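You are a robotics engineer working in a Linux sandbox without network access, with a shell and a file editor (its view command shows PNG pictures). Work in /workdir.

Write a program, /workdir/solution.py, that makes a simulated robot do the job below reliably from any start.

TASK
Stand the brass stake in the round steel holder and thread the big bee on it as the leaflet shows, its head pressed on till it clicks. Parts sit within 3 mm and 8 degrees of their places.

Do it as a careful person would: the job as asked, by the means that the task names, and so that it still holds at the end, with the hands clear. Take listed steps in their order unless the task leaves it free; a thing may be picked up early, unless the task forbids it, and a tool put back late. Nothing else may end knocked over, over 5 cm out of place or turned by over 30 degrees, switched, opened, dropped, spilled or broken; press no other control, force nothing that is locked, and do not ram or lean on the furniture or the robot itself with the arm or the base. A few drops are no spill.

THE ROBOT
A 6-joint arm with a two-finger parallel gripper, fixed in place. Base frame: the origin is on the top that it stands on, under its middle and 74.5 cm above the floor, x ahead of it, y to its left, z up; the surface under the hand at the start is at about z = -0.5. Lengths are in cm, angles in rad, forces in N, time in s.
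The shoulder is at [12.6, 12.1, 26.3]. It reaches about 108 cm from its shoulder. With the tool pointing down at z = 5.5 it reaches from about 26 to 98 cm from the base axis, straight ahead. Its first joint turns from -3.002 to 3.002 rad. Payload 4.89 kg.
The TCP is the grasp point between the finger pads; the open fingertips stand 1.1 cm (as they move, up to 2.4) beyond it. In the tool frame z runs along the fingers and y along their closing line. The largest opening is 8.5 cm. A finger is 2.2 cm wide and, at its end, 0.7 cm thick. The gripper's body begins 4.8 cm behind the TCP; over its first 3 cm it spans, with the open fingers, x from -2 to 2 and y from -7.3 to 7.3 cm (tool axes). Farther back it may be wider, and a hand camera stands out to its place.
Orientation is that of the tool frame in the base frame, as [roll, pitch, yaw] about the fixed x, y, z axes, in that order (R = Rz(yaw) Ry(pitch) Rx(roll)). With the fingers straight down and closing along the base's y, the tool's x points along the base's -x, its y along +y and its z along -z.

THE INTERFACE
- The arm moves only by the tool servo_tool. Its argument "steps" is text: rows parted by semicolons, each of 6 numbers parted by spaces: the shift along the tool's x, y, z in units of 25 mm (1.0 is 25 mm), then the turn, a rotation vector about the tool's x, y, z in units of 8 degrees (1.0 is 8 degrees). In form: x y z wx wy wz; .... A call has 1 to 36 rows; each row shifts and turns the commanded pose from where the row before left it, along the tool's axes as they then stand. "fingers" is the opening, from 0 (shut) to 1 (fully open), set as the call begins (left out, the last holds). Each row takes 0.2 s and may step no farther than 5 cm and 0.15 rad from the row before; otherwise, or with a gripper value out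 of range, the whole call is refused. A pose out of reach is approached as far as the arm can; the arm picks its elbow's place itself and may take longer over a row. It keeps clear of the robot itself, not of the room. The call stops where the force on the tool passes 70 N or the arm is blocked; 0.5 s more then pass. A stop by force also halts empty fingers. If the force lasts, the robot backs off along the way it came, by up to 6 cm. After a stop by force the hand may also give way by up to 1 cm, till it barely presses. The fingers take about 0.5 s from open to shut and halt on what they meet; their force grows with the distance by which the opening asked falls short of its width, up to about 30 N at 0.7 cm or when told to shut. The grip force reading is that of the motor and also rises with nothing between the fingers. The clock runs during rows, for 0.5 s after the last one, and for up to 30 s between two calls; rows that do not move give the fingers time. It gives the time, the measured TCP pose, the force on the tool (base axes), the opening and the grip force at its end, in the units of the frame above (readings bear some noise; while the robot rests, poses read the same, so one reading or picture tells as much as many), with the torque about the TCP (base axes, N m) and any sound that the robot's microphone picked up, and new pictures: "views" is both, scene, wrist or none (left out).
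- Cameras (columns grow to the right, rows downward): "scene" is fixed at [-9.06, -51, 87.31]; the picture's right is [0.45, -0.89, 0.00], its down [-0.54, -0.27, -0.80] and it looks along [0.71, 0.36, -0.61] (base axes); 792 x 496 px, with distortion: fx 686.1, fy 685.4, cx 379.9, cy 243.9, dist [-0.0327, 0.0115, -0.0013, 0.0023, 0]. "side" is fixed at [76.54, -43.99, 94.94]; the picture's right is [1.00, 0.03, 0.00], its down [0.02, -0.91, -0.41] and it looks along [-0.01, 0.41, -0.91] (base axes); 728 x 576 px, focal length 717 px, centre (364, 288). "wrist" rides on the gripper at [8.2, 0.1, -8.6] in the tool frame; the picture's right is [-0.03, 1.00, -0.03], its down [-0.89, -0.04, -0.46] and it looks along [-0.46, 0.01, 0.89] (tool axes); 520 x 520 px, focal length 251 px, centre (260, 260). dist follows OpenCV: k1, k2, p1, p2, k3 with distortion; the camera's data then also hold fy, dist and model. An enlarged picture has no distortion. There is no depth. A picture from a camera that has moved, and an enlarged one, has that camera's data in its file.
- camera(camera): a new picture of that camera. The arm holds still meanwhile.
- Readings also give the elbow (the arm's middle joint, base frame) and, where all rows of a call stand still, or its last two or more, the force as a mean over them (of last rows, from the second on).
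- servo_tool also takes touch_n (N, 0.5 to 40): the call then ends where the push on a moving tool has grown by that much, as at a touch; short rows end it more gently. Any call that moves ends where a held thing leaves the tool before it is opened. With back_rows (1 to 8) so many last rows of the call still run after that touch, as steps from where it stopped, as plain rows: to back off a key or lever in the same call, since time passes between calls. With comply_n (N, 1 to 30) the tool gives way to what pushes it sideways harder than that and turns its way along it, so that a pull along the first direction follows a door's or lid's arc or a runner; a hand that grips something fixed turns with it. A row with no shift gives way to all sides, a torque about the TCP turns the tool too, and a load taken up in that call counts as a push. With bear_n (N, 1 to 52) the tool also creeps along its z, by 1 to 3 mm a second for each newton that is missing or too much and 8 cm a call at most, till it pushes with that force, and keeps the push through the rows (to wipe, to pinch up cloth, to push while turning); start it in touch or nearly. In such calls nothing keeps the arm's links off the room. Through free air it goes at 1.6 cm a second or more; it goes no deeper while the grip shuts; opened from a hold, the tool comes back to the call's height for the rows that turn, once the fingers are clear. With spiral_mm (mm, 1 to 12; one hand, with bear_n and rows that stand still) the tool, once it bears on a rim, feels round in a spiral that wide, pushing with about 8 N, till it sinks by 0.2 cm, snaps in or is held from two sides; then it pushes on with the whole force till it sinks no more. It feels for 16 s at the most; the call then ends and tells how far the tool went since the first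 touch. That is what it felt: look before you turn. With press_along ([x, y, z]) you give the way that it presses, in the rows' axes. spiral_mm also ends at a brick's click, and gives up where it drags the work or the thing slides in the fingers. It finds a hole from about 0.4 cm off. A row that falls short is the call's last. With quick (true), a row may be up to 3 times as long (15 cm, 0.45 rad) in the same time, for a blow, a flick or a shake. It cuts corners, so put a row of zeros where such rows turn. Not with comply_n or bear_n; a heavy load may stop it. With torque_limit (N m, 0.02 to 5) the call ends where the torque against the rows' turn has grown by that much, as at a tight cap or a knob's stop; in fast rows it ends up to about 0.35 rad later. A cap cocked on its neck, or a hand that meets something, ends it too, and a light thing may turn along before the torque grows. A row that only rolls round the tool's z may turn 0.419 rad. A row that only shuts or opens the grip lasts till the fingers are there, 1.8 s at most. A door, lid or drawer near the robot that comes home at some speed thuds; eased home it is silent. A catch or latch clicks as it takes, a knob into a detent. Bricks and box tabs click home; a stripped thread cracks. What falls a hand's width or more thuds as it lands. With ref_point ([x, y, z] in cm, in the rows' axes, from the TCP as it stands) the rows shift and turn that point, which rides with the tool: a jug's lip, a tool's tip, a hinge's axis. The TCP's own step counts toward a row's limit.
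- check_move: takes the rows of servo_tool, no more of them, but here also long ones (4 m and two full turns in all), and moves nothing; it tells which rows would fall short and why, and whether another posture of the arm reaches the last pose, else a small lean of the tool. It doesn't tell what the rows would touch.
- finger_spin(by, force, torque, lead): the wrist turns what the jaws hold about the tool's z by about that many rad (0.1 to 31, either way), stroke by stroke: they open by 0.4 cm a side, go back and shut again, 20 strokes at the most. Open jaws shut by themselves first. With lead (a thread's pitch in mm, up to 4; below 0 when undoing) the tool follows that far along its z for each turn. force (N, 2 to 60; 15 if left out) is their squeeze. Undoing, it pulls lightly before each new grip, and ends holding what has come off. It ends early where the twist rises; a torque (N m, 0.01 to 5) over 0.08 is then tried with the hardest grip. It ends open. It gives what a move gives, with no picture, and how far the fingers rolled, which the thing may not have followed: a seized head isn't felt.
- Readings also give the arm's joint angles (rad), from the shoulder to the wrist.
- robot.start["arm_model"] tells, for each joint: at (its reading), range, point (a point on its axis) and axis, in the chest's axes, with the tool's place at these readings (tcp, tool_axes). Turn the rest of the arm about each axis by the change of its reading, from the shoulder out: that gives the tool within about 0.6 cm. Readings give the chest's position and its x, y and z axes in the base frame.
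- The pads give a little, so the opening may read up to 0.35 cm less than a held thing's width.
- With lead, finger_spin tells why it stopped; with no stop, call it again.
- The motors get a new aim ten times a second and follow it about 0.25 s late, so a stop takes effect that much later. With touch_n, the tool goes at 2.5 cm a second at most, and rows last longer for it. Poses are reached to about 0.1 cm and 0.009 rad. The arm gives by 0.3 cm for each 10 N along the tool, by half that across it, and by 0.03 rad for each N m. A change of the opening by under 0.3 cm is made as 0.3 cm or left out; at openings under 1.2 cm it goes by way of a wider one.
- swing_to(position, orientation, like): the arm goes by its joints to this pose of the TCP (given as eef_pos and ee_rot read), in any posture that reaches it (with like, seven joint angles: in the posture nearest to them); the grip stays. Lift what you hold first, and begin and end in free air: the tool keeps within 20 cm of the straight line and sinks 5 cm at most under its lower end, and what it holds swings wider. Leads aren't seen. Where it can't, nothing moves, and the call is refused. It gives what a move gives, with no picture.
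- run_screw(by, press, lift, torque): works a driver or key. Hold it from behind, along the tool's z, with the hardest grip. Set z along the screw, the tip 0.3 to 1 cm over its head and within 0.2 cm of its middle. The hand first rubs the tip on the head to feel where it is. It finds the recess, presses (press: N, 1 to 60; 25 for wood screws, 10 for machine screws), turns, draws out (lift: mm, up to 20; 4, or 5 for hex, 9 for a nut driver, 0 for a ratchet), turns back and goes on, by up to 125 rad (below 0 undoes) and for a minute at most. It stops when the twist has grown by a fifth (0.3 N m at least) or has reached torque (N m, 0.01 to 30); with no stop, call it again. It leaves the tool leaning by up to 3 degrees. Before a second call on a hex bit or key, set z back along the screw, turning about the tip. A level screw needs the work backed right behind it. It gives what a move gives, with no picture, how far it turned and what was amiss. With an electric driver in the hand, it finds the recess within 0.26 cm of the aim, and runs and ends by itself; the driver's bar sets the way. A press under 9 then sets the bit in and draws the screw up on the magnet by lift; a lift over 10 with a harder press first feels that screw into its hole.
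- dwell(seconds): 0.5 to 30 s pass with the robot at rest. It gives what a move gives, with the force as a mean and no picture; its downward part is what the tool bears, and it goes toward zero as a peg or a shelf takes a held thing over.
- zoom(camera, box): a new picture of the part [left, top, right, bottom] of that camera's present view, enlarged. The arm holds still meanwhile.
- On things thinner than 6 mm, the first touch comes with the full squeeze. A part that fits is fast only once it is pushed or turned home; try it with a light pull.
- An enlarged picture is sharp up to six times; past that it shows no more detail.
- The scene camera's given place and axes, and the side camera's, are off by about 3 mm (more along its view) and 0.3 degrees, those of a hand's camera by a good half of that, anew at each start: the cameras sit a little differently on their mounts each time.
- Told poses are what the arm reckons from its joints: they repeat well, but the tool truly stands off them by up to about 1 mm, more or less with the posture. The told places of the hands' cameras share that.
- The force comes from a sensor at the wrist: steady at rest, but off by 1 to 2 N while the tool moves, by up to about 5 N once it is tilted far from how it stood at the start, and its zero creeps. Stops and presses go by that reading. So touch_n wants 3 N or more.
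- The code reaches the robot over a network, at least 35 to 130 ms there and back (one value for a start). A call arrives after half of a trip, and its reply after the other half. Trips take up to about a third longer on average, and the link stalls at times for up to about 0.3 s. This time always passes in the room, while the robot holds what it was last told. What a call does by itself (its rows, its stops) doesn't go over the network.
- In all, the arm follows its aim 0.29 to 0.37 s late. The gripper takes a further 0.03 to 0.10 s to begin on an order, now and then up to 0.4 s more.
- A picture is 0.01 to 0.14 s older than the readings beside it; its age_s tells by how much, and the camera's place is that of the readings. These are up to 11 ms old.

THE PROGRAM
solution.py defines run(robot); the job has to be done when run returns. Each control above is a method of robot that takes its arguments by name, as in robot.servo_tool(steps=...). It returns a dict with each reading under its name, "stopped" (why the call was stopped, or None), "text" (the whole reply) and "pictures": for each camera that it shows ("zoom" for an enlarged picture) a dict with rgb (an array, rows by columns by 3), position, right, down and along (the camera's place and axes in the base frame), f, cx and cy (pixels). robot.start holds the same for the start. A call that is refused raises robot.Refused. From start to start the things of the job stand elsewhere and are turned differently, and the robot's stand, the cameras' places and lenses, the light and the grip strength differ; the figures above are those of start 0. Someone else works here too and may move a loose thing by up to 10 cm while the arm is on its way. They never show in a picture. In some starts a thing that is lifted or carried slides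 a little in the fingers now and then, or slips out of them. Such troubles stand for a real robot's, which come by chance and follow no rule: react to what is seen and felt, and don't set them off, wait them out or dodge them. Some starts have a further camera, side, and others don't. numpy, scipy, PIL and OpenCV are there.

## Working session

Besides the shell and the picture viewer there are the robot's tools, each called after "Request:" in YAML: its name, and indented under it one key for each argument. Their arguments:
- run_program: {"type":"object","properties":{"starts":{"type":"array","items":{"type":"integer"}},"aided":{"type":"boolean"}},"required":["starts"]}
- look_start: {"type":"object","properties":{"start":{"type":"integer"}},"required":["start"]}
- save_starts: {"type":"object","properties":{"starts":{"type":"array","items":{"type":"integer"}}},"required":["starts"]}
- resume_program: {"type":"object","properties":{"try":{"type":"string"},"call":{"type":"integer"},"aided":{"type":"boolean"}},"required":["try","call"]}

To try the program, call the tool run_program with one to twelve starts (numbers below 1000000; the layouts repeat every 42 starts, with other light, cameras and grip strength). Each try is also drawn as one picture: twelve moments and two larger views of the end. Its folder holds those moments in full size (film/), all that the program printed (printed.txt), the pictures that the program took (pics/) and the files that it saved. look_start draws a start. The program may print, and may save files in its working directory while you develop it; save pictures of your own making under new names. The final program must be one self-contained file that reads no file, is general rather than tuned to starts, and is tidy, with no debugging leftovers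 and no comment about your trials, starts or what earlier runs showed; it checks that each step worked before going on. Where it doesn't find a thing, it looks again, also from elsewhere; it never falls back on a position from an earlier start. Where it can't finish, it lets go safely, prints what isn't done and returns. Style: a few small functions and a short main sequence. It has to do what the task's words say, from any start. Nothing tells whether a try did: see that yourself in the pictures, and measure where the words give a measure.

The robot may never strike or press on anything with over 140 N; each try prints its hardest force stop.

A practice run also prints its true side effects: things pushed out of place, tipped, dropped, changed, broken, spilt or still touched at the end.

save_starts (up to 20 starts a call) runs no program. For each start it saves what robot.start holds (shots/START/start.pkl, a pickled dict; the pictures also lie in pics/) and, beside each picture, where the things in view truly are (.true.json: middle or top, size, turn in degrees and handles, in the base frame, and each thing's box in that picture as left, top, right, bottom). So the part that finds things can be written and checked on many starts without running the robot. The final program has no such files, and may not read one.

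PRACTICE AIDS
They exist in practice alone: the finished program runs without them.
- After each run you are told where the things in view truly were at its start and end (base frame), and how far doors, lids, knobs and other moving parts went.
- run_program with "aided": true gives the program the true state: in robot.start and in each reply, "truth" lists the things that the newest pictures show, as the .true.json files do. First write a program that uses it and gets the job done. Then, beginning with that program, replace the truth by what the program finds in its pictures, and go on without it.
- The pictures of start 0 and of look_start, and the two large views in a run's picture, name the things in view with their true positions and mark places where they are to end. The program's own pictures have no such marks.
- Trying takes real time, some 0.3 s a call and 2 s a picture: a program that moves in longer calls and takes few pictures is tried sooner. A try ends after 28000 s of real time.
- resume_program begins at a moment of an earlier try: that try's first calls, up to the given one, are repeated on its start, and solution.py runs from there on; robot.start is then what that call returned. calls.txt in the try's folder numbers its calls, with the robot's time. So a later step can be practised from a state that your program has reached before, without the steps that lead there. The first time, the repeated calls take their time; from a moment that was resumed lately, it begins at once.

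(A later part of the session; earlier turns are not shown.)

View /workdir/runs/065_start12610/film.png

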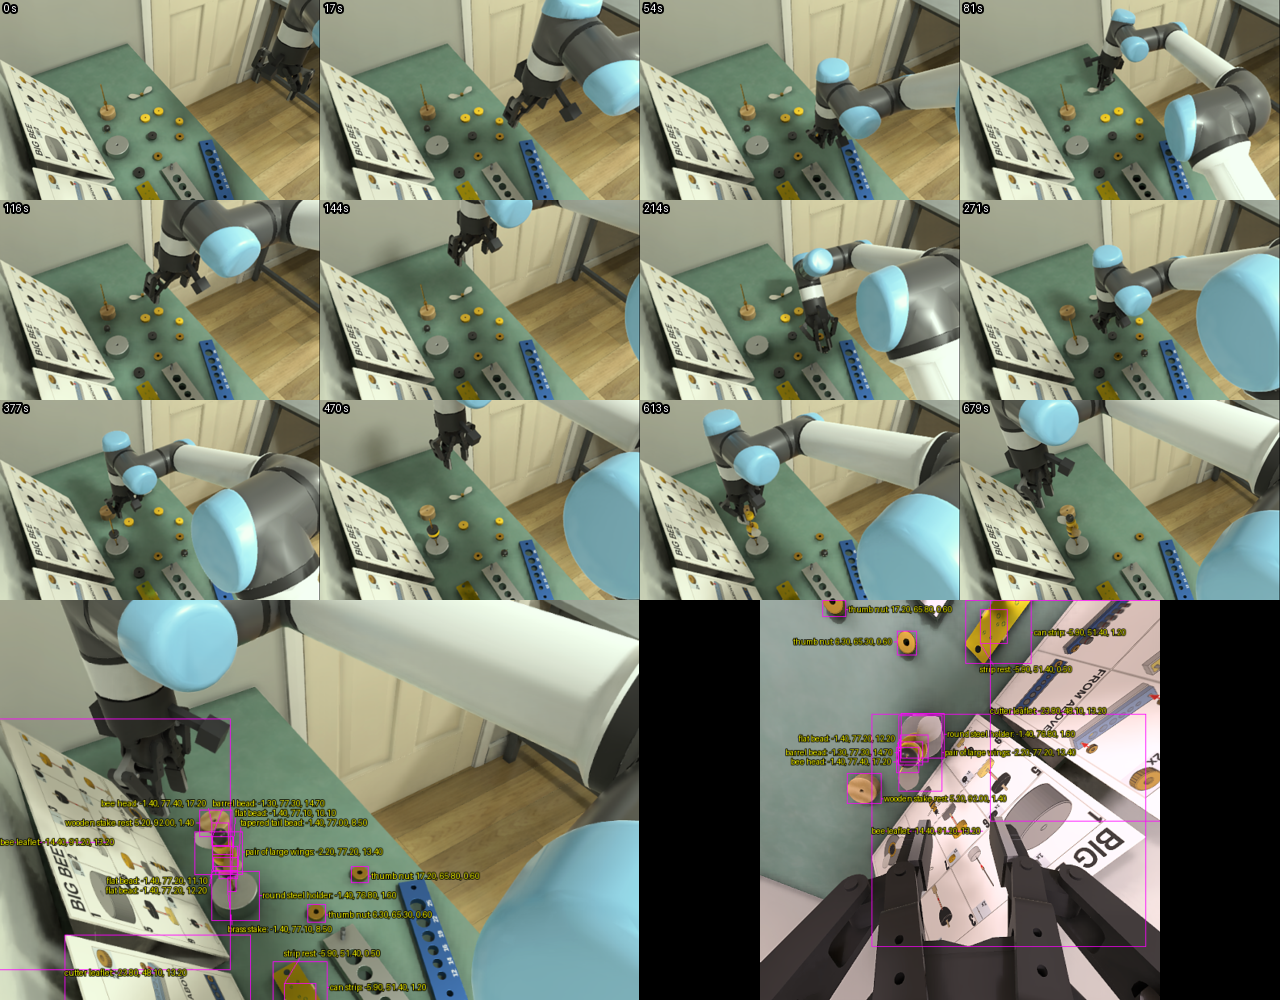

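View /workdir/runs/065_start12608/film.png

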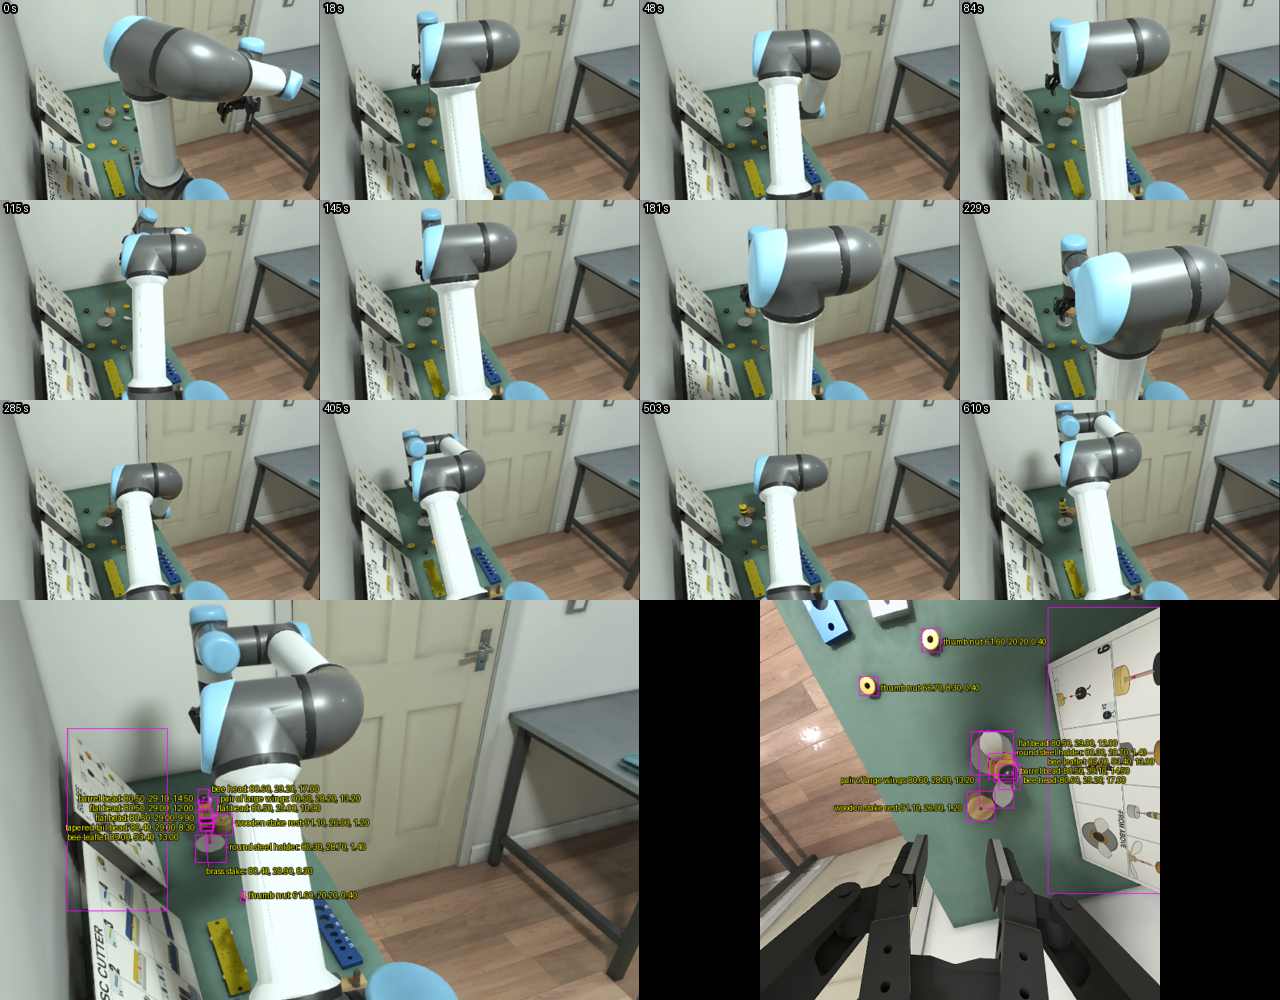

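```bash
cd /workdir && sed -n 1,480p solution.py
```

```text
"""Stand the brass stake in the steel holder and build the big bee on it.

Lengths are in cm, angles in rad; poses are 4x4 matrices in the base frame.
"""
import itertools
from contextlib import suppress
from dataclasses import dataclass

import cv2
import numpy as np
from numpy.linalg import inv, norm
from scipy import ndimage
from scipy.spatial.distance import cdist
from scipy.spatial.transform import Rotation

UP = np.array([0.0, 0.0, 1.0])


class Trouble(Exception):
    """A step did not work out and may be tried again."""


class Stuck(Exception):
    """The job cannot go on."""


# ---------------------------------------------------------------- geometry

def pose(position=(0, 0, 0), turn=(0, 0, 0)):
    out = np.eye(4)
    out[:3, :3] = Rotation.from_rotvec(turn).as_matrix()
    out[:3, 3] = position
    return out


def apply(frame, points):
    return np.asarray(points) @ frame[:3, :3].T + frame[:3, 3]


def shifted(frame, by):
    return pose(by) @ frame


def unit(v):
    return v / np.maximum(norm(v, axis=-1, keepdims=True), 1e-9)


def wrap(angle):
    return (angle + np.pi) % (2 * np.pi) - np.pi


def heading(angle):
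    return np.array([np.cos(angle), np.sin(angle), 0.0])


def bearing(v):
    return np.arctan2(v[1], v[0])


def hand_pose(position, azimuth, lean):
    """Tool pose with a level closing line, the camera side facing `azimuth` and raised by `lean`."""
    return pose(position, azimuth * UP) @ pose(turn=(np.pi, 0, 0)) @ pose(turn=(0, lean, 0))


def fingertip(opening):
    """How far the fingertips stand beyond the TCP."""
    return np.sqrt(5.715 ** 2 - (opening / 2 - 0.6) ** 2) - 3.28


def project(pic, points):
    """Pixel of each point; points behind the camera land far outside the picture."""
    d = np.asarray(points) - pic["position"]
    depth = np.maximum(d @ pic["along"], 1e-3)
    return np.stack([pic["cx"] + pic["f"] * (d @ pic["right"]) / depth,
                     pic["cy"] + pic["f"] * (d @ pic["down"]) / depth], -1)


def sample(image, pixels):
    """Image values at a 2-D array of pixels, zero outside the image."""
    return cv2.remap(image, np.clip(pixels, -9, 9999).astype(np.float32), None, cv2.INTER_LINEAR)


# ---------------------------------------------------------------- shapes
# A shape maps the camera's place in the shape's frame to its outline: rows of a point, the
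# tangent there and a half width (0 for an edge, the radius for a wire).

def polyline(corners, spacing=0.08, radius=0.0):
    corners = np.asarray(corners, float)
    sides = np.diff(corners, axis=0)
    ends = np.r_[0, np.cumsum(norm(sides, axis=1))]
    at = np.arange(spacing / 2, ends[-1], spacing)
    i = np.searchsorted(ends, at) - 1
    return np.c_[corners[i] + unit(sides[i]) * (at - ends[i])[:, None], unit(sides[i]), np.full(len(i), radius)]


def circle(z, radius):
    a = np.linspace(0, 2 * np.pi, 73)
    return np.stack([radius * np.cos(a), radius * np.sin(a), np.full(73, z)], 1)


def silhouette(profile, eye, spacing):
    """Outline of a convex turned body given as (height, radius) pairs."""
    points = np.concatenate([circle(z, r) for z, r in profile])
    rays = (points - eye) @ np.linalg.svd((points.mean(0) - eye)[None])[2].T
    hull = cv2.convexHull((1e3 * rays[:, 1:] / rays[:, :1]).astype(np.float32), returnPoints=False)[:, 0]
    return polyline(points[np.r_[hull, hull[0]]], spacing)


def turned(profile, rims=()):
    """Shape of a turned body: its silhouette and the rims on the end that faces the camera."""
    spacing = max(r for _, r in profile) / 22

    def shape(eye):
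        seen = [polyline(circle(z, r), spacing) for z, r in rims if (eye[2] - z) * np.sign(z) > 1]
        return np.concatenate([silhouette(profile, eye, spacing)] + seen)
    return shape


def both_ends(half):
    return [(-z, r) for z, r in half[::-1]] + half


def bore(z, mouth=0.34, radius=0.237):
    return [(z, mouth), (z - mouth + radius, radius)]


def placed(shape, frame):
    def moved(eye):
        outline = shape(apply(inv(frame), eye))
        return np.c_[apply(frame, outline[:, :3]), outline[:, 3:6] @ frame[:3, :3].T, outline[:, 6]]
    return moved


def together(*shapes):
    return lambda eye: np.concatenate([shape(eye) for shape in shapes])


def unhidden(outline, eye, radius):
    """Drop what lies behind a ball of this radius round the origin."""
    rays = unit(outline[:, :3] - eye)
    behind = (outline[:, :3] * rays).sum(1) > 0
    return outline[~behind | (norm(np.cross(rays, eye), axis=1) > radius)]


FEELERS = np.concatenate([polyline([(0.42 * x, 0, 1.14), (0.61 * x, 0, 1.89), (1.1 * x, 0, 2.19)], 0.025, 0.055)
                          for x in (1, -1)])
EYES = np.concatenate([apply(pose(turn=a * UP) @ pose(turn=(1.35, 0, 0)), circle(1.21, 0.165)[:-1:6])
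                       for a in (0.39, -0.39)])
ball_shape = turned([(1.2 * np.sin(a), 1.22 * np.cos(a)) for a in np.linspace(-1.3, 1.3, 9)])
skull_shape = turned([(-1.02, 0.59), (-0.76, 1.03), (-0.33, 1.2), (0.33, 1.2), (0.87, 0.97), (1.15, 0.48)])


def feelers_shape(eye):
    return unhidden(FEELERS, eye, 1.15)


feeler_ends_shape = together(*(placed(lambda eye: silhouette([(0, 0.055), (0.575, 0.055)], eye, 0.02),
                                      pose((0.61 * x, 0, 1.89), (0, 1.02 * x, 0))) for x in (1, -1)))
head_shape = together(skull_shape, feelers_shape)
hub_shape = turned(both_ends([(0.49, 0.7), (0.52, 0.67)]), both_ends([(0.52, 0.67), (0.52, 0.29)]))


def wings_shape(eye):
    x = np.array([0.9, 1.93, 2.93, 3.69, 4.43, 4.92, 5.25, 5.44, 4.93, 4.34, 3.57, 2.75, 1.93, 0.9])
    y = np.array([-0.07, -0.27, -0.47, -0.54, -0.34, 0.12, 0.69, 1.38, 1.91, 2.26, 2.39, 2.09, 1.44, 0.58])
    blade = np.c_[x, y, 0.202 * x + 0.058 * y - 0.49]
    return np.concatenate([hub_shape(eye)] + [unhidden(polyline(blade * [side, 1, 1], 0.07), eye, 0.8)
                                              for side in (1, -1)])


def wing_ends_shape(eye):
    outline = wings_shape(eye)
    return outline[abs(outline[:, 0]) > 2.9]


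def point_shape(eye):
    """A pointed end of the stake, up to z = 0."""
    outline = silhouette([(-1.0, 0.2), (-0.23, 0.2), (0.0, 0.077)], eye, 0.025)
    return outline[outline[:, 2] > -0.6]


def rod_shape(low, high):
    return lambda eye: polyline([low * UP, high * UP], 0.1, 0.2)


TIP, COLLAR, COLLAR_TOP, HOLE_DEPTH = 16.0, 6.4, 7.0, 2.8  # along the stake from its foot
collar_shape = placed(turned(both_ends([(0.54, 0.6), (0.58, 0.56)]), [(0.58, 0.56)]), pose(COLLAR * UP))
tip_shape = placed(point_shape, pose(TIP * UP))
stake_top_shape = together(collar_shape, rod_shape(COLLAR_TOP + 0.2, TIP - 0.6), tip_shape)
stake_shape = together(stake_top_shape, rod_shape(0.6, 4.6), placed(point_shape, pose(turn=(np.pi, 0, 0))))


def pads_shape(opening):
    """Straight edges of the finger pads in the tool frame."""
    y, z = opening / 2, fingertip(opening)
    edges = np.array([[(0.7, y, z), (-0.7, y, z)], [(-1.1, y, z - 0.4), (-1.1, y, z - 3.2)],
                      [(1.1, y + 0.66, z - 0.4), (1.1, y + 0.66, z - 3.5)]])
    return lambda eye: np.concatenate([polyline(e * [1, side, 1], 0.04) for e in edges for side in (1, -1)])


# ---------------------------------------------------------------- the things of the job

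@dataclass(eq=False)
class Kind:
    name: str
    warm: bool  # yellow, brass or wood rather than black or grey
    radius: float
    rests: dict  # for each tilt in degrees at which it can rest, the height of its origin
    shape: object
    balls: list  # (x, y, z, radius) that enclose it

    def resting(self, tilt, spot=0):
        return pose(spot + self.rests[tilt] * UP, (np.radians(tilt), 0, 0))


@dataclass(eq=False)
class Thing:
    kind: Kind
    frame: np.ndarray
    quality: float = 1.0

    def tilt(self):
        return np.degrees(np.arccos(np.clip(self.frame[2, 2], -1, 1)))

    def lies(self):
        return 15 < self.tilt() < 165

    def is_planted(self):
        return self.kind is STAKE and not self.lies()

    def rest_height(self):
        return self.kind.rests[min(self.kind.rests, key=lambda tilt: abs(tilt - self.tilt()))]

    def grip_point(self):
        along = 0 if self.kind is not STAKE else COLLAR_TOP + 2 if self.lies() else TIP - 1.5
        return apply(self.frame, along * UP)

    def carried_by(self, frame):
        return Thing(self.kind, frame @ self.frame)


def balls_of(things):
    return np.array([[*apply(t.frame, ball[:3]), ball[3]] for t in things for ball in t.kind.balls]).reshape(-1, 4)


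def round_kind(name, warm, rests, profile, rims):
    radius = max(r for _, r in profile)
    return Kind(name, warm, radius, rests, turned(profile, rims), [(0, 0, 0, np.hypot(radius, 0.8 * rests[0]))])


FLAT_PROFILE = both_ends([(0.4, 1.8), (0.503, 1.755)])
FLAT = {0: 0.55, 90: 1.8}, FLAT_PROFILE, both_ends([(0.503, 1.755)] + bore(0.55))
YELLOW = round_kind("yellow flat bead", True, *FLAT)
BLACK = round_kind("black flat bead", False, *FLAT)
BARREL = round_kind("barrel bead", True, {0: 0.8, 90: 1.45}, both_ends([(0.405, 1.45), (0.682, 1.333)]),
                    both_ends([(0.682, 1.333)] + bore(0.8)))
TAIL = round_kind("tail bead", False, {0: 1.0, 49: 1.27, 87: 1.55, 180: 1.0},
                  [(-1, 0.815), (-0.51, 1.24), (-0.11, 1.47), (0.19, 1.566), (0.9, 1.6), (1, 1.5)],
                  [(1, 1.5), (-1, 0.815), (-1, 0.34)] + bore(1))
NUT = round_kind("thumb nut", True, {0: 0.7}, both_ends([(0.7, 1.4)]), [(0.7, 0.45)])
REST = round_kind("stake rest", True, {0: 1.5}, both_ends([(1.5, 2.8)]), [(1.5, 2.8)])
HOLDER = round_kind("holder", False, {0: 1.7}, [(1.55, 3.8), (1.7, 3.65)], [(1.7, 0.43), (1.5, 0.22)])
WINGS = Kind("pair of wings", False, 0.7, {0: 0.53}, wings_shape,
             [(0, 0, 0, 0.9), (2.2, 0.6, 0, 1.3), (-2.2, 0.6, 0, 1.3), (3.8, 0.9, 0.3, 1.75), (-3.8, 0.9, 0.3, 1.75)])
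HEAD = Kind("head", False, 1.2, {0: 1.03, 90: 1.2}, head_shape,
            [(0, 0, 0, 1.3), (0.8, 0, 1.9, 0.5), (-0.8, 0, 1.9, 0.5)])
STAKE = Kind("stake", True, 0.2, {0: 0.6, 92.6: 0.92}, stake_shape, [(0, 0, z, 0.9) for z in np.arange(0.5, TIP, 1.5)])
LEAFLET_ORDER = [STAKE, TAIL, YELLOW, BLACK, YELLOW, WINGS, BARREL, HEAD]


# ---------------------------------------------------------------- outline matching

def edge_strength(pic, blur, pixels, normals, widths):
    """Height of the colour step across an outline, and what is left of it beyond the step along it."""
    if blur not in pic:
        smooth = cv2.GaussianBlur(pic["rgb"].astype(np.float32), (0, 0), blur)
        pic[blur] = [cv2.Sobel(smooth, cv2.CV_32F, dx, 1 - dx, scale=0.31 * blur) for dx in (1, 0)]
    flank = normals * (np.maximum(widths, blur) * (widths > 0))[:, None]
    nx, ny = normals.T[:, :, None].astype(np.float32)
    (ax, ay), (bx, by) = ([sample(g, pixels + side) for g in pic[blur]] for side in (flank, -flank))
    product = ((ax * nx + ay * ny) * (bx * nx + by * ny)).sum(-1)
    across = np.sqrt(np.maximum(np.where(widths > 0, -product, product), 0))
    along = np.sqrt(abs(((ax * ny - ay * nx) * (bx * ny - by * nx)).sum(-1)))
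    return across, np.maximum(across - 2 * along - 2, 0)


def seen_outline(pic, shape, frame):
    """A shape's outline as far as it is in the picture: points, pixels, normals and half widths."""
    outline = shape(apply(inv(frame), pic["position"]))
    points = apply(frame, outline[:, :3])
    pixels = project(pic, points)
    along = unit(project(pic, apply(frame, outline[:, :3] + 0.01 * outline[:, 3:6])) - pixels)
    widths = outline[:, 6] * pic["f"] / ((points - pic["position"]) @ pic["along"])
    keep = ((pixels > 3) & (pixels < np.array(pic["rgb"].shape[1::-1]) - 4)).all(1)
    if "fingers" in pic:
        keep &= sample(pic["fingers"], pixels[None])[0] == 0
    return points[keep], pixels[keep], along[keep, ::-1] * [1, -1], widths[keep]


def flow(frame, modes, points):
    """Motion of the points under each mode (a shift and a turn about the frame's origin)."""
    return modes[:, None, :3] + np.cross(modes[:, None, 3:], points - frame[:3, 3])


def nudged(frame, twist):
    return shifted(pose(turn=twist[3:]) @ shifted(frame, -frame[:3, 3]), frame[:3, 3] + twist[:3])


def coarse_match(pic, shape, frame, modes):
    """Best placing of the outline on a grid over the first two modes, and its score."""
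    points, pixels, normals, widths = (v[::2] for v in seen_outline(pic, shape, frame))
    if len(points) < 10:
        return frame, 0.0
    motion = flow(frame, modes[:2], points)
    spans = norm(project(pic, points + motion) - pixels, axis=-1).max(1)
    axes = [np.linspace(-1, 1, 2 * min(int(s / 3) + 1, 35) + 1) for s in spans]
    grid = np.stack(np.meshgrid(*axes), -1).reshape(-1, 2)
    _, clean = edge_strength(pic, 3.0, project(pic, points + np.tensordot(grid, motion, 1)), normals, widths)
    score = (clean / (clean + 15)).mean(1)
    return nudged(frame, grid[score.argmax()] @ modes[:2]), score.max()


def edge_offsets(pic, shape, frame, modes, reach):
    """Per outline point: the distance to the likeliest edge, its change per mode, and its weight."""
    points, pixels, normals, widths = seen_outline(pic, shape, frame)
    if len(points) == 0:
        return np.zeros(1), np.zeros((1, len(modes))), np.zeros(1)
    steps = np.linspace(-reach, reach, 41)
    across, clean = edge_strength(pic, 1.2, pixels + steps[:, None, None] * normals, normals, widths)
    peaks = (across == ndimage.maximum_filter1d(across, 5, axis=0, mode="constant", cval=1e9))
    trust = peaks * clean / (clean + 15)
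    best = (trust * np.exp(-(steps[:, None] / reach) ** 2)).argmax(0)
    slopes = ((project(pic, points + 0.01 * flow(frame, modes, points)) - pixels) * normals).sum(-1).T / 0.01
    return steps[best], slopes, trust[best, np.arange(len(best))]


def refine(pics, shape, frame, modes):
    """Pull the outline onto the edges; gives the pose and the share of the outline that found one."""
    moved = np.zeros(len(modes))
    for reach in (9, 7, 5, 4, 3, 3):
        found = [edge_offsets(pic, shape, frame, modes, reach) for pic in pics]
        offset, slopes, trust = (np.concatenate(v) for v in zip(*found))
        step = np.zeros(len(modes))
        for _ in range(5):
            weight = 0.3 * trust / (1 + ((offset - slopes @ step) / (0.3 * reach)) ** 2) ** 2
            step = np.linalg.solve((slopes.T * weight) @ slopes + np.eye(len(modes)),
                                   (slopes.T * weight) @ offset - moved)
        moved += step
        frame = nudged(frame, step @ modes)
    return frame, np.mean((abs(offset - slopes @ step) < 1.5) & (trust > 0.25))


def match(pics, shape, guesses, modes, tries=1):
    """Fit a shape to the pictures, from the most promising of some guessed poses."""
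    starts = sorted((coarse_match(pics[0], shape, guess, modes) for guess in guesses), key=lambda fit: -fit[1])
    return max((refine(pics, shape, frame, modes) for frame, _ in starts[:tries]), key=lambda fit: fit[1])


def freedom(shifts, turns=(0, 0, 0), axes=np.eye(4)):
    """Modes of a fit: how far it may shift along and turn about each of the axes."""
    modes = np.kron(np.eye(2), axes[:3, :3].T) * np.r_[shifts, turns][:, None]
    return modes[modes.any(1)]


# ---------------------------------------------------------------- the arm

SHOULDER = np.array([6.0, 0.0, 26.3])
TRAVEL_HEIGHT = 31.0
GIVE = 0.03  # of the arm, per newton
MOST_SWING = 1.87  # of the first joint, before the upper arm meets the mast of its stand


def posture(tool):
    """For tool poses: points along the wrist and forearm, the reach to spare and the last joint's angle."""
    x, z = tool[..., :3, 0], tool[..., :3, 2]
    wrist = tool[..., :3, 3] - 24.2 * z
    out = (wrist - SHOULDER) * [1, 1, 0]
    sine = 13.4 / norm(out, axis=-1, keepdims=True)
    left = unit(out) * sine + np.cross(UP, unit(out)) * np.sqrt(abs(1 - sine ** 2))
    back = unit(np.cross(left, z))
    forearm = wrist + 10 * back - 13.4 * left
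    inward = (SHOULDER - forearm) / 81.7
    stretch = norm(inward, axis=-1)
    to_elbow = inward + np.cross(left, unit(inward)) * np.sqrt(np.maximum(1 - stretch ** 2, 0))[..., None]
    points = [wrist + 10 * back] + [forearm + d * to_elbow for d in (0, 9, 18)]
    roll = np.arctan2((np.cross(back, x) * z).sum(-1), (back * x).sum(-1))
    return np.stack(points, -2), 81.7 * (1 - stretch), roll


def swing(tool):
    """The first joint's angle for tool poses."""
    return bearing((posture(tool)[0][..., 1, :] - SHOULDER).T)


def within_reach(tool, spare):
    """Tool poses moved clear of the mast, and drawn in toward the shoulder until this much reach is left."""
    tool = tool.copy()
    excess = (swing(tool) - np.clip(swing(tool), -MOST_SWING, MOST_SWING))[..., None]
    tool[..., :3, 3] -= excess * np.cross(UP, tool[..., :3, 3] - SHOULDER)
    lack = np.maximum(spare - posture(tool)[1], 0)[..., None]
    tool[..., :2, 3] -= 1.1 * lack * unit(tool[..., :2, 3] - SHOULDER[:2])
    return tool


def way_up(tool):
    """Poses from above a tool pose to the travelling height."""
    rise = np.zeros_like(tool)
    rise[..., 2, 3] = np.maximum(TRAVEL_HEIGHT - tool[..., 2, 3], 0)
    return [within_reach(tool + share * rise, 0.3 + 2 * share ** 2) for share in (0.15, 0.4, 0.7, 1)]


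def path(start, goal, step):
    """Poses along a straight line, rolling the hand the way round that its last joint allows."""
    axis = np.cross(start[:3, 2], goal[:3, 2])
    tilt = np.arctan2(norm(axis), start[:3, 2] @ goal[:3, 2])
    roll = posture(goal)[2] - posture(start)[2]
    roll += wrap(bearing((pose(turn=tilt * unit(axis)) @ start)[:3, :3].T @ goal[:3, 0]) - roll)
    way = goal[:3, 3] - start[:3, 3]
    count = int(max(norm(way) / step, np.hypot(tilt, roll) / 0.14)) + 1
    return [nudged(start, t * np.r_[way, tilt * unit(axis)]) @ pose(turn=t * roll * UP)
            for t in np.arange(1, count + 1) / count]


def crossing(start, goal):
    """Poses at the travelling height, from above one tool pose to above another."""
    return list(within_reach(np.array(path(way_up(start)[-1], way_up(goal)[-1], 3.8)), 0.3))


class Arm:
    """Moves the tool and takes pictures with the hand's camera."""

    def __init__(self, robot):
        self.robot = robot
        self.clicked = self.leaning = False
        self.unloaded = 0.0
        self.note(robot.start)
        self.view = robot.camera(camera="wrist")["pictures"]["wrist"]
        self.view_tool = self.goal = self.tool
        self.camera_error = np.zeros(3)
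        self.held = None  # the thing in the fingers, with its pose in the tool frame
        self.taken_from = None

    def note(self, reply):
        self.reply = reply
        self.tool = pose(reply["eef_pos"], Rotation.from_euler("xyz", reply["ee_rot"]).as_rotvec())
        self.width, self.push = reply["grip_width"], reply["wrist_force"][2] - self.unloaded
        self.hindrance = "the arm cannot get there" if "out of reach" in reply["text"] else reply["stopped"]
        leant, self.leaning = self.leaning, "leant on" in reply["text"]
        if self.leaning and not leant:
            self.hindrance = "the arm touched something"
        self.clicked |= any(sound in str(reply.get("heard")) for sound in ("snap", "click"))

    def tare(self):
        """Count the upward push on the tool, and listen for a click, from now on."""
        self.unloaded, self.push, self.clicked = self.unloaded + self.push, 0.0, False

    def move(self, *goals, step=4.0, **options):
        """Go through the poses; False if a touch, a force or the end of its reach stopped the arm."""
        poses, self.goal = [self.tool], goals[-1]
        for goal in goals:
            poses += path(poses[-1], goal, step)
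        steps = [inv(a) @ b for a, b in zip(poses, poses[1:] + poses[-1:])]
        rows = [np.r_[s[:3, 3] / 2.5, Rotation.from_matrix(s[:3, :3]).as_rotvec(degrees=True) / 8] for s in steps]
        for first in range(0, len(rows), 36):
            text = ";".join(" ".join(f"{v:.5f}" for v in row) for row in rows[first:first + 36])
            self.note(self.robot.servo_tool(steps=text, **options))
            if self.held and self.width < self.held.kind.radius:
                raise Trouble(f"the {self.release().kind.name} slipped out of the fingers")
            if self.hindrance:
                return False
        return True

    def go(self, *goals, **options):
        if not self.move(*goals, **options):
            raise Trouble(self.hindrance)

    def travel(self, goal, cramped=False, **options):
        """Rise, cross over and come down; into a cramped place, slowly and ready to stop at a touch."""
        self.go(*way_up(self.tool))
        across, descent = crossing(self.tool, goal), way_up(goal)[-2::-1] + [within_reach(goal, 0.3)]
```

```bash
cd /workdir && sed -n 481,940p solution.py
```

```text
        if cramped:
            self.go(*across, **options)
            self.go(*descent, touch_n=10)
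        else:
            self.go(*across, *descent, **options)

    def swing_round(self, direction):
        """Rise, then turn about the shoulder toward this direction, stopping well short of the mast."""
        self.move(shifted(self.tool, max(TRAVEL_HEIGHT - self.tool[2, 3], 0) * UP))
        out, now = shifted(self.tool, -SHOULDER), swing(self.tool)
        end = np.clip(now + direction - bearing(out[:3, 3]), -0.9 * MOST_SWING, 0.9 * MOST_SWING)
        self.move(*(pose(SHOULDER, turn * UP) @ out for turn in np.linspace(0, end - now, 12)))

    def grip(self, opening):
        self.move(self.tool, fingers=float(np.clip(opening / 8.5, 0, 1)))

    def release(self):
        thing, self.held = self.held.carried_by(self.tool), None
        self.grip(max(self.width, 2 * thing.kind.radius) + 1.5)
        return thing

    def holding(self, place):
        """The tool pose that has the held thing at this place."""
        return place @ inv(self.held.frame)

    def look(self, points, margin):
        """A picture enlarged to show the points and a margin round them."""
        points = apply(self.view_tool @ inv(self.tool), np.atleast_2d(points))
        pixels, size = project(self.view, points), len(self.view["rgb"])
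        pad = margin * self.view["f"] / abs((points - self.view["position"]) @ self.view["along"])[:, None]
        low, high = (pixels - pad).min(0), (pixels + pad).max(0)
        half = int(np.clip((high - low).max() / 2, size / 12 + 1, size / 2))
        centre = np.clip((low + high) / 2, half, size - half).astype(int)
        pic = self.robot.zoom(camera="wrist", box=np.r_[centre - half, centre + half].tolist())["pictures"]["zoom"]
        pic = dict(pic, position=pic["position"] - self.tool[:3, :3] @ self.camera_error)
        return dict(pic, fingers=finger_mask(pic, self.tool, self.width))

    def look_past_held(self, points, margin):
        pic = self.look(points, margin)
        if self.held:
            frame = self.tool @ self.held.frame
            outline = apply(frame, self.held.kind.shape(apply(inv(frame), pic["position"]))[:, :3])
            blank_out(pic["fingers"], project(pic, outline))
        return pic

    def calibrate(self):
        """Find how the camera sits on its bracket from where it sees the open fingers."""
        if self.camera_error.any():
            return
        self.grip(8.5)
        pics = [self.look(apply(self.tool, (0, y, -0.4)), 2.8) for y in (4.6, -4.6)]
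        pics = [dict(pic, fingers=0 * pic["fingers"]) for pic in pics]
        guesses = [self.tool @ pose(d * np.array([-0.68, 0, 0.73])) for d in np.arange(-0.8, 0.9, 0.2)]
        modes = freedom((0.8, 0.8, 0.5), axes=self.tool @ pose(turn=(0, -0.75, 0)))
        seen, quality = match(pics, pads_shape(8.5), guesses, modes, tries=len(guesses))
        if quality > 0.5:
            self.camera_error = (inv(self.tool) @ seen)[:3, 3]


def robot_balls(tools, opening):
    """Per tool pose, balls that enclose the hand and forearm; the eight at the fingers' ends come first."""
    y, z = opening / 2, fingertip(opening)
    finger = [(x, y + 0.35, z - back, radius) for x in (0.6, -0.6) for back, radius in ((0.5, 0.55), (2, 0.65))]
    finger += [(0, y + 1.6, z - 4.8, 1.6), (0, 4 + 0.3 * y, -6.5, 2.1)]
    body = [(0, 0, -7, 3), (0, 0, -11, 4.2), (0, 0, -16, 4.5), (0, 0, -21, 5), (0, 0, -26, 6),
            (8, 0, -8.8, 3.2), (5.5, 0, -12, 2.6)]
    hand = np.array([(x, side * y, z, r) for x, y, z, r in finger for side in (1, -1)] + body)
    points = hand[:, :3] @ tools[:, :3, :3].transpose(0, 2, 1) + tools[:, None, :3, 3]
    radii = np.r_[hand[:, 3], 6.5, 6.5, 5, 5]
    return np.dstack([np.concatenate([points, posture(tools)[0]], 1), np.tile(radii, (len(tools), 1))])


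def blank_out(mask, pixels):
    cv2.fillConvexPoly(mask, cv2.convexHull(pixels.astype(np.int32)), 1)


def finger_mask(pic, tool, opening):
    """Where the fingers hide the view."""
    mask = np.zeros(pic["rgb"].shape[:2], np.uint8)
    for side, (thick, near, far) in itertools.product((1, -1), ((0.75, -0.05, 3.8), (2.4, 3.0, 6.0))):
        corners = [(x, side * (opening / 2 + y), fingertip(opening) - z)
                   for x in (-1.15, 1.15) for y in (-0.03, thick) for z in (near, far)]
        blank_out(mask, project(pic, apply(tool, corners)))
    return mask


# ---------------------------------------------------------------- recognising things

GLARE = 5.45  # the brightness at which colours wash out


def tones(pic):
    """Per pixel, on a log scale: how green, how warm and how bright it is."""
    logs = np.log(cv2.GaussianBlur(pic["rgb"].astype(np.float32), (0, 0), 1.0) + 8)
    return logs @ np.float32([[-0.5, 1, 1 / 3], [1, 0, 1 / 3], [-0.5, -1, 1 / 3]])


def table_tone(tone):
    """How green a pixel has to be to show the table rather than something grey, and how warm the table is."""
    pale = tone[(abs(tone[..., 1] - np.percentile(tone[..., 1], 30)) < 0.22) & (tone[..., 2] < GLARE)]
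    grey, green = np.percentile(pale[:, 0], (15, 97))
    for _ in range(3):
        greener = pale[:, 0] > (grey + green) / 2
        grey, green = np.median(pale[~greener, 0]), np.median(pale[greener, 0])
    if not green - grey > 0.04:
        raise Trouble("the table is not in view")
    return grey + 0.55 * (green - grey), np.median(pale[greener, 1])


def ground_masks(pic):
    """Where a picture shows the green table top, and where the wooden floor."""
    tone = tones(pic)
    green, warm = table_tone(tone)
    table = (tone[..., 0] > green) & (abs(tone[..., 1] - warm) < 0.27) & (tone[..., 2] < GLARE)
    floor = cv2.morphologyEx(np.uint8(tone[..., 1] > warm + 0.4), cv2.MORPH_OPEN, np.ones((45, 45)))
    return np.uint8(table), cv2.dilate(floor, np.ones((7, 7)))


def spun(frame, count):
    """A pose turned about the vertical in equal steps."""
    return [nudged(frame, np.r_[0, 0, 0, 0, 0, 2 * np.pi * i / count]) for i in range(count)]


YAWS = np.array(spun(np.eye(4), 90))
HEAD_TURNS = {tilt: np.concatenate([YAWS @ pose(turn=(np.radians(tilt), 0, 0)) @ roll
                                    for roll in (YAWS[::3] if tilt else YAWS[:1])]) for tilt in (0, 35, 72, 90, 108)}


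def head_poses(pic, centre):
    """For each tilt of a head at this place, the pose whose brass feelers and white eyes fit best, and how well."""
    size = int(0.4 * pic["f"] / norm(centre - pic["position"]))
    thin = cv2.morphologyEx(tones(pic), cv2.MORPH_TOPHAT, np.ones((size, size)))
    thin = cv2.dilate(thin, np.ones((size // 8 * 2 + 1,) * 2))
    toward = unit(pic["position"] - centre)
    for tilt, turns in HEAD_TURNS.items():
        feelers, eyes = (points @ turns[:, :3, :3].transpose(0, 2, 1) for points in (FEELERS[::3, :3], EYES))
        in_view = (feelers @ toward > 0) | (norm(np.cross(feelers, toward), axis=-1) > 1.2)
        brass = np.minimum(sample(thin, project(pic, centre + feelers))[..., 1] / 0.35, 1) - 0.4
        white = np.minimum(sample(thin, project(pic, centre + eyes))[..., 2] / 0.8, 1) - 0.45
        score = (brass * in_view).mean(1) + 0.5 * (white * (eyes @ toward > 0.2)).mean(1)
        yield shifted(turns[score.argmax()], centre), score.max() + 0.08 * (tilt in HEAD.rests)


def locate_head(pic, guess, spread):
    frame, _ = match([pic], ball_shape, [guess], freedom(spread))
    for _ in range(2):
        fits = []
        for start, score in head_poses(pic, frame[:3, 3]):
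            modes = np.r_[freedom(spread, (0, 0, 0.1)), freedom((0, 0, 0), (0, 0, 0.2), start)]
            fits.append((*refine([pic], head_shape, start, modes), score))
        frame, quality, _ = max(fits, key=lambda fit: fit[1] + fit[2])
    return Thing(HEAD, frame, quality)


def is_warm(pic, centre, radius, table):
    rings = centre + np.array([circle(0, share * radius) for share in (0.4, 0.55, 0.7)])
    return np.median(sample(tones(pic), project(pic, rings))[..., 1]) > table[1] + 0.4


def locate(pic, kind, guesses, spread):
    """Fit a thing that rests on the table, within `spread` of one of the guessed poses."""
    if kind is HEAD:
        return locate_head(pic, guesses[0], spread)
    swivel = 0.15 if kind is WINGS or Thing(kind, guesses[0]).lies() else 0
    return Thing(kind, *match([pic], kind.shape, guesses, freedom(spread, (0, 0, swivel))))


def resting_poses(kind, tilt, spot):
    """How a thing may lie if a patch of it shows at this spot of the table."""
    frame = kind.resting(tilt, spot)
    if kind is WINGS:
        return [turn @ pose((x, -0.9, 0)) for turn in spun(frame, 90) for x in (3.7, -3.7)]
    if kind is STAKE:
        return [shifted(turn, -COLLAR * turn[:3, 2] * [1, 1, 0]) for turn in spun(frame, 180)]
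    return spun(frame, 24 if tilt % 180 else 1)


def credit(thing):
    """How much a fit counts: beads seldom lie on their sides, and a knurled nut never fits quite well."""
    return thing.quality - 0.08 * (thing.tilt() > 15 and thing.kind is not HEAD) + 0.1 * (thing.kind is NUT)


def recognise(pic, spot, size, table, sought, height_doubt):
    """The thing that best explains a patch on the table, if any does. A sought one may have tumbled."""
    warm, found = is_warm(pic, spot + UP, size, table), []
    options = [(kind, 0) for kind in (YELLOW, BLACK, BARREL, TAIL, WINGS, HEAD, NUT, REST, HOLDER)]
    options += [(sought, tilt) for tilt in sought.rests if tilt] if sought else []
    for kind, tilt in options:
        if kind.warm == warm and -0.9 < max(kind.radius, 1.2) - size < (1.3 if tilt else 0.9):
            spread = 0.45 if kind.radius < 1 else 1.3
            found.append(locate(pic, kind, resting_poses(kind, tilt, spot), (spread, spread, height_doubt)))
    found = [t for t in found if t.quality > 0.35 and abs(t.frame[2, 3] - t.rest_height() - spot[2]) < 2]
    return max(found, key=credit, default=None)


def socket_of(base):
    """Pose of a stake that stands upright in the rest or the holder."""
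    return pose(base.frame[:3, 3] + (STAKE.rests[0] - base.rest_height()) * UP)


SWAY = np.r_[freedom((0, 0, 0), (0.075, 0.075, 0)), freedom((0.1, 0.1, 0.2))]


def stake_standing_in(pic, base):
    stake = Thing(STAKE, *match([pic], stake_top_shape, [socket_of(base)], SWAY))
    return [stake] if stake.quality > 0.35 else []


# ---------------------------------------------------------------- the table

CELL, MAP_REACH = 0.25, 135.0
MAP = np.moveaxis(np.mgrid[-MAP_REACH:MAP_REACH:CELL, -MAP_REACH:MAP_REACH:CELL, 0:1], 0, -1)[:, :, 0]


def table_bearing(table):
    """The direction in which the table stretches away from the arm."""
    out = MAP[table > 0] - SHOULDER * [1, 1, 0]
    out = out[abs(norm(out, axis=1) - 70) < 18]
    return bearing(np.median(unit(out), axis=0))


def patches(table, solid, smallest, share):
    """Middles and radii of the small patches of a map that have this share of table round them, largest first."""
    depth = cv2.GaussianBlur(CELL * cv2.distanceTransform(solid, cv2.DIST_L2, 5), (0, 0), 1)
    peaks = (depth == cv2.dilate(depth, np.ones((9, 9)))) & (depth > smallest) & (depth < 5)
    found = sorted(zip(MAP[peaks], depth[peaks]), key=lambda patch: -patch[1])
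    return [(spot, size) for spot, size in found if share_round(table, spot, 1.3 * size + 0.8) > share]


def islands(table, thorough):
    """The patches that the table surrounds; if thorough, also those that touch something larger."""
    solid = cv2.morphologyEx(1 - table, cv2.MORPH_CLOSE, np.ones((3, 3)))
    bumps = cv2.morphologyEx(solid, cv2.MORPH_TOPHAT, cv2.getStructuringElement(cv2.MORPH_ELLIPSE, (19, 19)))
    found = patches(table, solid, 0.45, 0.55)
    return found + [bump for bump in patches(table, bumps, 0.5, 0.35)
                    if thorough and all(norm(bump[0] - spot) > 1 for spot, _ in found)]


def share_round(table, spot, radius):
    return map_value(table, spot + circle(0, radius)).mean()


def map_value(layer, points):
    cells = np.moveaxis(points[..., :2] + MAP_REACH, -1, 0) / CELL
    return ndimage.map_coordinates(layer, cells, order=0, mode="nearest")


def signed_distance(free):
    free = np.uint8(free)
    return CELL * (cv2.distanceTransform(free, cv2.DIST_L2, 5) - cv2.distanceTransform(1 - free, cv2.DIST_L2, 5))


def without_inlets(room):
    """A map of distances in which the narrow gaps beside large things, such as the leaflets, are closed."""
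    to_large_things = signed_distance(room > -6) - 6
    return np.minimum(room, signed_distance(to_large_things > 13) + 13)


class Bench:
    """What is known of the table: its height, the things on it and the room between them."""

    def __init__(self, arm):
        self.arm = arm
        self.height, self.height_doubt = -0.5, 0.4
        self.bearing = 0.0
        self.things = []
        self.stake = None  # once it stands in the holder
        self.parts = []  # on the stake, with their poses in its frame
        self.mishaps = []  # tool poses at which something went wrong with the present part
        self.bare = self.room = self.headroom = self.tone = None
        self.variations = itertools.cycle([(0, 0), (-7, 5), (3, -3)])

    def bee(self):
        return [self.stake] + [part.carried_by(self.stake.frame) for part in self.parts] if self.stake else []

    def socket(self):
        """The stake's frame, as it stands or is to stand in the holder."""
        return self.stake.frame if self.stake else socket_of(self.find(HOLDER))

    def loose(self):
        return [thing for thing in self.things if thing.kind is not STAKE]

    def in_the_end(self):
        """Balls round what will be in the way once the bee stands, wherever its wings point."""
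        stake = Thing(STAKE, self.socket())
        return balls_of(self.loose() + [stake] + [Thing(WINGS, f) for f in spun(shifted(stake.frame, 12.8 * UP), 6)])

    def from_above(self, pic, mask, level=0.0):
        return sample(mask, project(pic, MAP + (self.height + level) * UP))

    def face_table(self):
        scene = self.arm.robot.camera(camera="scene")["pictures"]["scene"]
        self.bearing = table_bearing(self.from_above(scene, ground_masks(scene)[0]))
        self.arm.swing_round(self.bearing)

    def survey(self, sought=None):
        """Look over the table from a few places, other ones each time."""
        self.things, bare, free = [], 0, 0
        more, aside = next(self.variations)
        for ahead, left, farthest in ((52, 0, 62), (70, -3, 80), (84, -8, 115), (84, 6, 115)):
            place = apply(pose((SHOULDER[0], 0, TRAVEL_HEIGHT), self.bearing * UP), (ahead + more, left + aside, 0))
            self.arm.travel(hand_pose(place, self.bearing + np.pi, -0.15), fingers=1.0)
            self.arm.calibrate()
            pic = self.arm.look(place, 100)
            table, floor = ground_masks(pic)
            bare, free = bare | self.from_above(pic, table), free | self.from_above(pic, table | floor)
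            self.tone = table_tone(tones(pic))
            self.identify(self.from_above(pic, table, 1.0), ahead + more - 12, farthest, sought)
        self.bare, self.room = self.distances(bare), self.distances(free)
        self.headroom = without_inlets(self.room)

    def distances(self, area):
        """A map of the distance to the border of an area, in which known things count as part of it."""
        for x, y, _, radius in balls_of(self.things + self.bee()):
            area[np.hypot(MAP[..., 0] - x, MAP[..., 1] - y) < radius + 1] = 1
        return signed_distance(cv2.morphologyEx(area, cv2.MORPH_CLOSE, np.ones((5, 5))))

    def identify(self, table, nearest, farthest, sought):
        for spot, size in islands(table, sought is not None):
            balls = balls_of(self.things)
            known = (cdist([spot[:2]], balls[:, :2]) < balls[:, 3]).any()
            if known or not nearest < norm((spot - SHOULDER)[:2]) < farthest:
                continue
            spot = spot + self.height * UP
            pic = self.arm.look(spot + UP, 9)
            thing = recognise(pic, spot, size, self.tone, sought, self.height_doubt)
            doubt = thing and 0.9 - share_round(table, thing.frame[:3, 3], thing.kind.radius + 1.2)
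            if thing and thing.quality > min(doubt, 0.7):
                self.things.append(thing)
                if thing.kind in (REST, HOLDER) and not self.stake:
                    self.things += stake_standing_in(pic, thing)
                elif thing.kind is HOLDER and 2.5 < norm((thing.frame - self.stake.frame)[:2, 3]) < 12:
                    self.stake.frame[:2, 3] = thing.frame[:2, 3]

    def known(self, kind):
        return sorted((thing for thing in self.things if thing.kind is kind), key=lambda thing: -thing.quality)

    def search(self, *kinds):
        for _ in range(3):
            if not all(map(self.known, kinds)):
                self.survey(next(kind for kind in kinds if not self.known(kind)))

    def find(self, kind):
        self.search(kind)
        if not self.known(kind):
            raise Stuck(f"the {kind.name} is not to be found")
        return self.known(kind)[0]

    def free_spots(self):
        """A few roomy spots of the table within easy reach, the best first."""
        spots, balls = MAP[::6, ::6].reshape(-1, 3), np.r_[balls_of(self.things), self.in_the_end()]
        gaps = np.c_[map_value(self.bare, spots), cdist(spots[:, :2], balls[:, :2]) - balls[:, 3]].min(1)
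        merit = np.minimum(gaps, 7) - 0.2 * np.maximum(abs(norm((spots - SHOULDER)[:, :2], axis=1) - 70) - 12, 0)
        for _ in range(4):
            best = merit.argmax()
            if gaps[best] > 3:
                yield spots[best]
            merit[norm(spots - spots[best], axis=1) < 8] = -np.inf

    def free_places(self, thing):
        """Poses in which a thing could rest as it does now, at the free spots."""
        balls, here = balls_of(self.things + self.bee()), thing.grip_point() * [1, 1, 0]
        places = [place for spot in self.free_spots() for place in pose(spot) @ YAWS[::6] @ shifted(thing.frame, -here)]
        return [place for place in places if self.gaps(balls_of([Thing(thing.kind, place)]), balls).min() > 0.3]

    def gaps(self, balls, others):
        """The gap between each ball and what stands on the table."""
        points, radii = balls[..., :3], balls[..., 3]
        above = points[..., 2] - radii - self.height
        # What was not recognised counts as 3 cm high and as rising inward like a leaflet's face.
        slope = np.where(above > 3, above / 2 + 0.4 * radii, 0)
        unknown = map_value(self.headroom, points) + slope - radii
        # An inlet has upright sides. The arm stays out of it; the hand, being slimmer than its balls, may squeeze in.
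        inlet = map_value(self.room, points) - radii
        inlet = np.select([above < 3, above < 10], [inlet, np.maximum(inlet, 0.15 * (inlet + 2))], -np.inf)
        known = (cdist(points.reshape(-1, 3), others[:, :3]) - others[:, 3]).min(1, initial=99)
        return np.minimum(np.maximum(unknown, inlet), known.reshape(above.shape) - radii)

    def is_cramped(self, thing):
        return map_value(self.headroom, balls_of([thing])).min() < 6

    def clearance(self, tools, opening, others):
        """Per tool pose, the robot's least gap to the table and its things; far from the fingers it counts less."""
        balls = robot_balls(tools, opening)
        gaps = self.gaps(balls, others)
        gaps[:, 8:] = np.minimum(gaps[:, 8:], balls[:, 8:, 2] - balls[:, 8:, 3] - self.height)
        return (gaps / np.clip(norm(balls[..., :3] - tools[:, None, :3, 3], axis=-1) / 12, 1, 3)).min(1)

    def stereo(self, start, back, aside, points):
        """Two pictures of some points, taken past the fingers beside a tool pose, on either side if there is room."""
        arm, pics = self.arm, []
        sides = np.outer((aside, 0.75 * aside, 0.5 * aside, aside + 5), (1, -1)).ravel()
        aways = [np.maximum(start[:3, :3] @ (-back, side, -1.5), (-99, -99, 1)) for side in sides]
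        views = within_reach(np.array([shifted(start, away) for away in aways]), 0.4)
        sides = (inv(start) @ views)[:, 1, 3] / aside
        merit = np.minimum(self.clearance(views, arm.width, balls_of(self.things)), 0.5)
        merit -= np.maximum(0.1 * (1 - abs(sides)), 0.03 * (abs(sides) - 1))
        for _ in range(2):
            best = merit.argmax()
            merit[abs(sides - sides[best]) < 0.55] -= 10
            arm.move(views[best])
            pics.append(arm.look_past_held(points, 2.6))
        return pics

    def look_again(self, thing):
        """Measure a thing's pose from close by; a bead may prove to lie another way up."""
        kind, balls = thing.kind, balls_of([thing])
        pic = self.arm.look(balls[:, :3], balls[:, 3].max() + 1.3)
        seen = locate(pic, kind, [thing.frame], (1, 1, 0.1 * (kind is HOLDER)))
        for tilt in kind.rests if kind in (TAIL, YELLOW, BLACK, BARREL) else ():
            spot = thing.frame[:3, 3] - thing.rest_height() * UP
            other = locate(pic, kind, resting_poses(kind, tilt, spot), (1, 1, 0))
            seen = other if other.quality > seen.quality + 0.1 else seen
        if seen.quality < 0.35:
            raise Trouble(f"the {kind.name} is no longer where it was seen")
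        thing.frame = seen.frame

    def settle(self):
        for thing in self.things:
            thing.frame[2, 3] = self.height + thing.rest_height()


# ---------------------------------------------------------------- choosing grasps

LEANS = np.radians([-60, -50, -40, -30, -20, -10, 0, 10, 20, 25, 30, 35, 40, 45, 50, 55, 60])
TURNS = np.radians(np.arange(0, 360, 10))


def skew(thing, turn):
    """How far from square the fingers meet a thing when they come from this side."""
    return round(abs(wrap(2 * turn)) / 2, 3) if thing.lies() or thing.kind is WINGS else 0.0


def opening_for(kind, askew=False):
    return min(2 * kind.radius + (5 if askew else 1.1 if kind is WINGS else 1.5), 8.5)


def grasp_pose(thing, turn, lean):
    """Tool pose that takes a thing from a side, with the pads' lower corners just above its underside."""
    kind, frame, centre = thing.kind, thing.frame, thing.grip_point()
    if thing.is_planted():
        return shifted(frame, centre - frame[:3, 3]) @ hand_pose((0, 0, 0), turn, lean)
    sin, cos = np.sin(abs(lean) + 1e-6), np.cos(lean)
    spare = 0.4 if kind is HEAD and not thing.lies() else 0.13  # the head may creep up while it is pressed on
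    height = (0.51 if kind is STAKE else thing.rest_height()) - spare
    ahead = min(height * (cos / sin - sin / cos) / 2, (1.1 - height * sin) / cos)
    if thing.lies() and kind is not STAKE and sin > 0.45 and not skew(thing, turn):
        ahead = max(ahead, 2.2 * cos - kind.rests[0] + 0.1)  # once it is upright, the pads must not reach below it
    across, depth = ahead * cos + height * sin - 1.1, height * cos - ahead * sin
    facing = bearing(frame[:3, 2 if thing.lies() else 0])
    return (hand_pose(centre, facing + turn, lean)
            @ pose((-np.sign(lean) * across, 0, depth - fingertip(2 * kind.radius))))


def rating(bench, tools, opening, others):
    """How good tool poses are to work at and to rise from; minus infinity where they will not do."""
    _, spare, roll = posture(tools)
    lean = np.arccos(np.clip(-tools[:, 2, 2], -1, 1))
    score = 0.5 * np.minimum(spare - 2.5, 0) - lean ** 2 + 0.5 * np.minimum(tools[:, 2, 0], 0) - 0.05 * abs(roll)
    for mishap in bench.mishaps:
```

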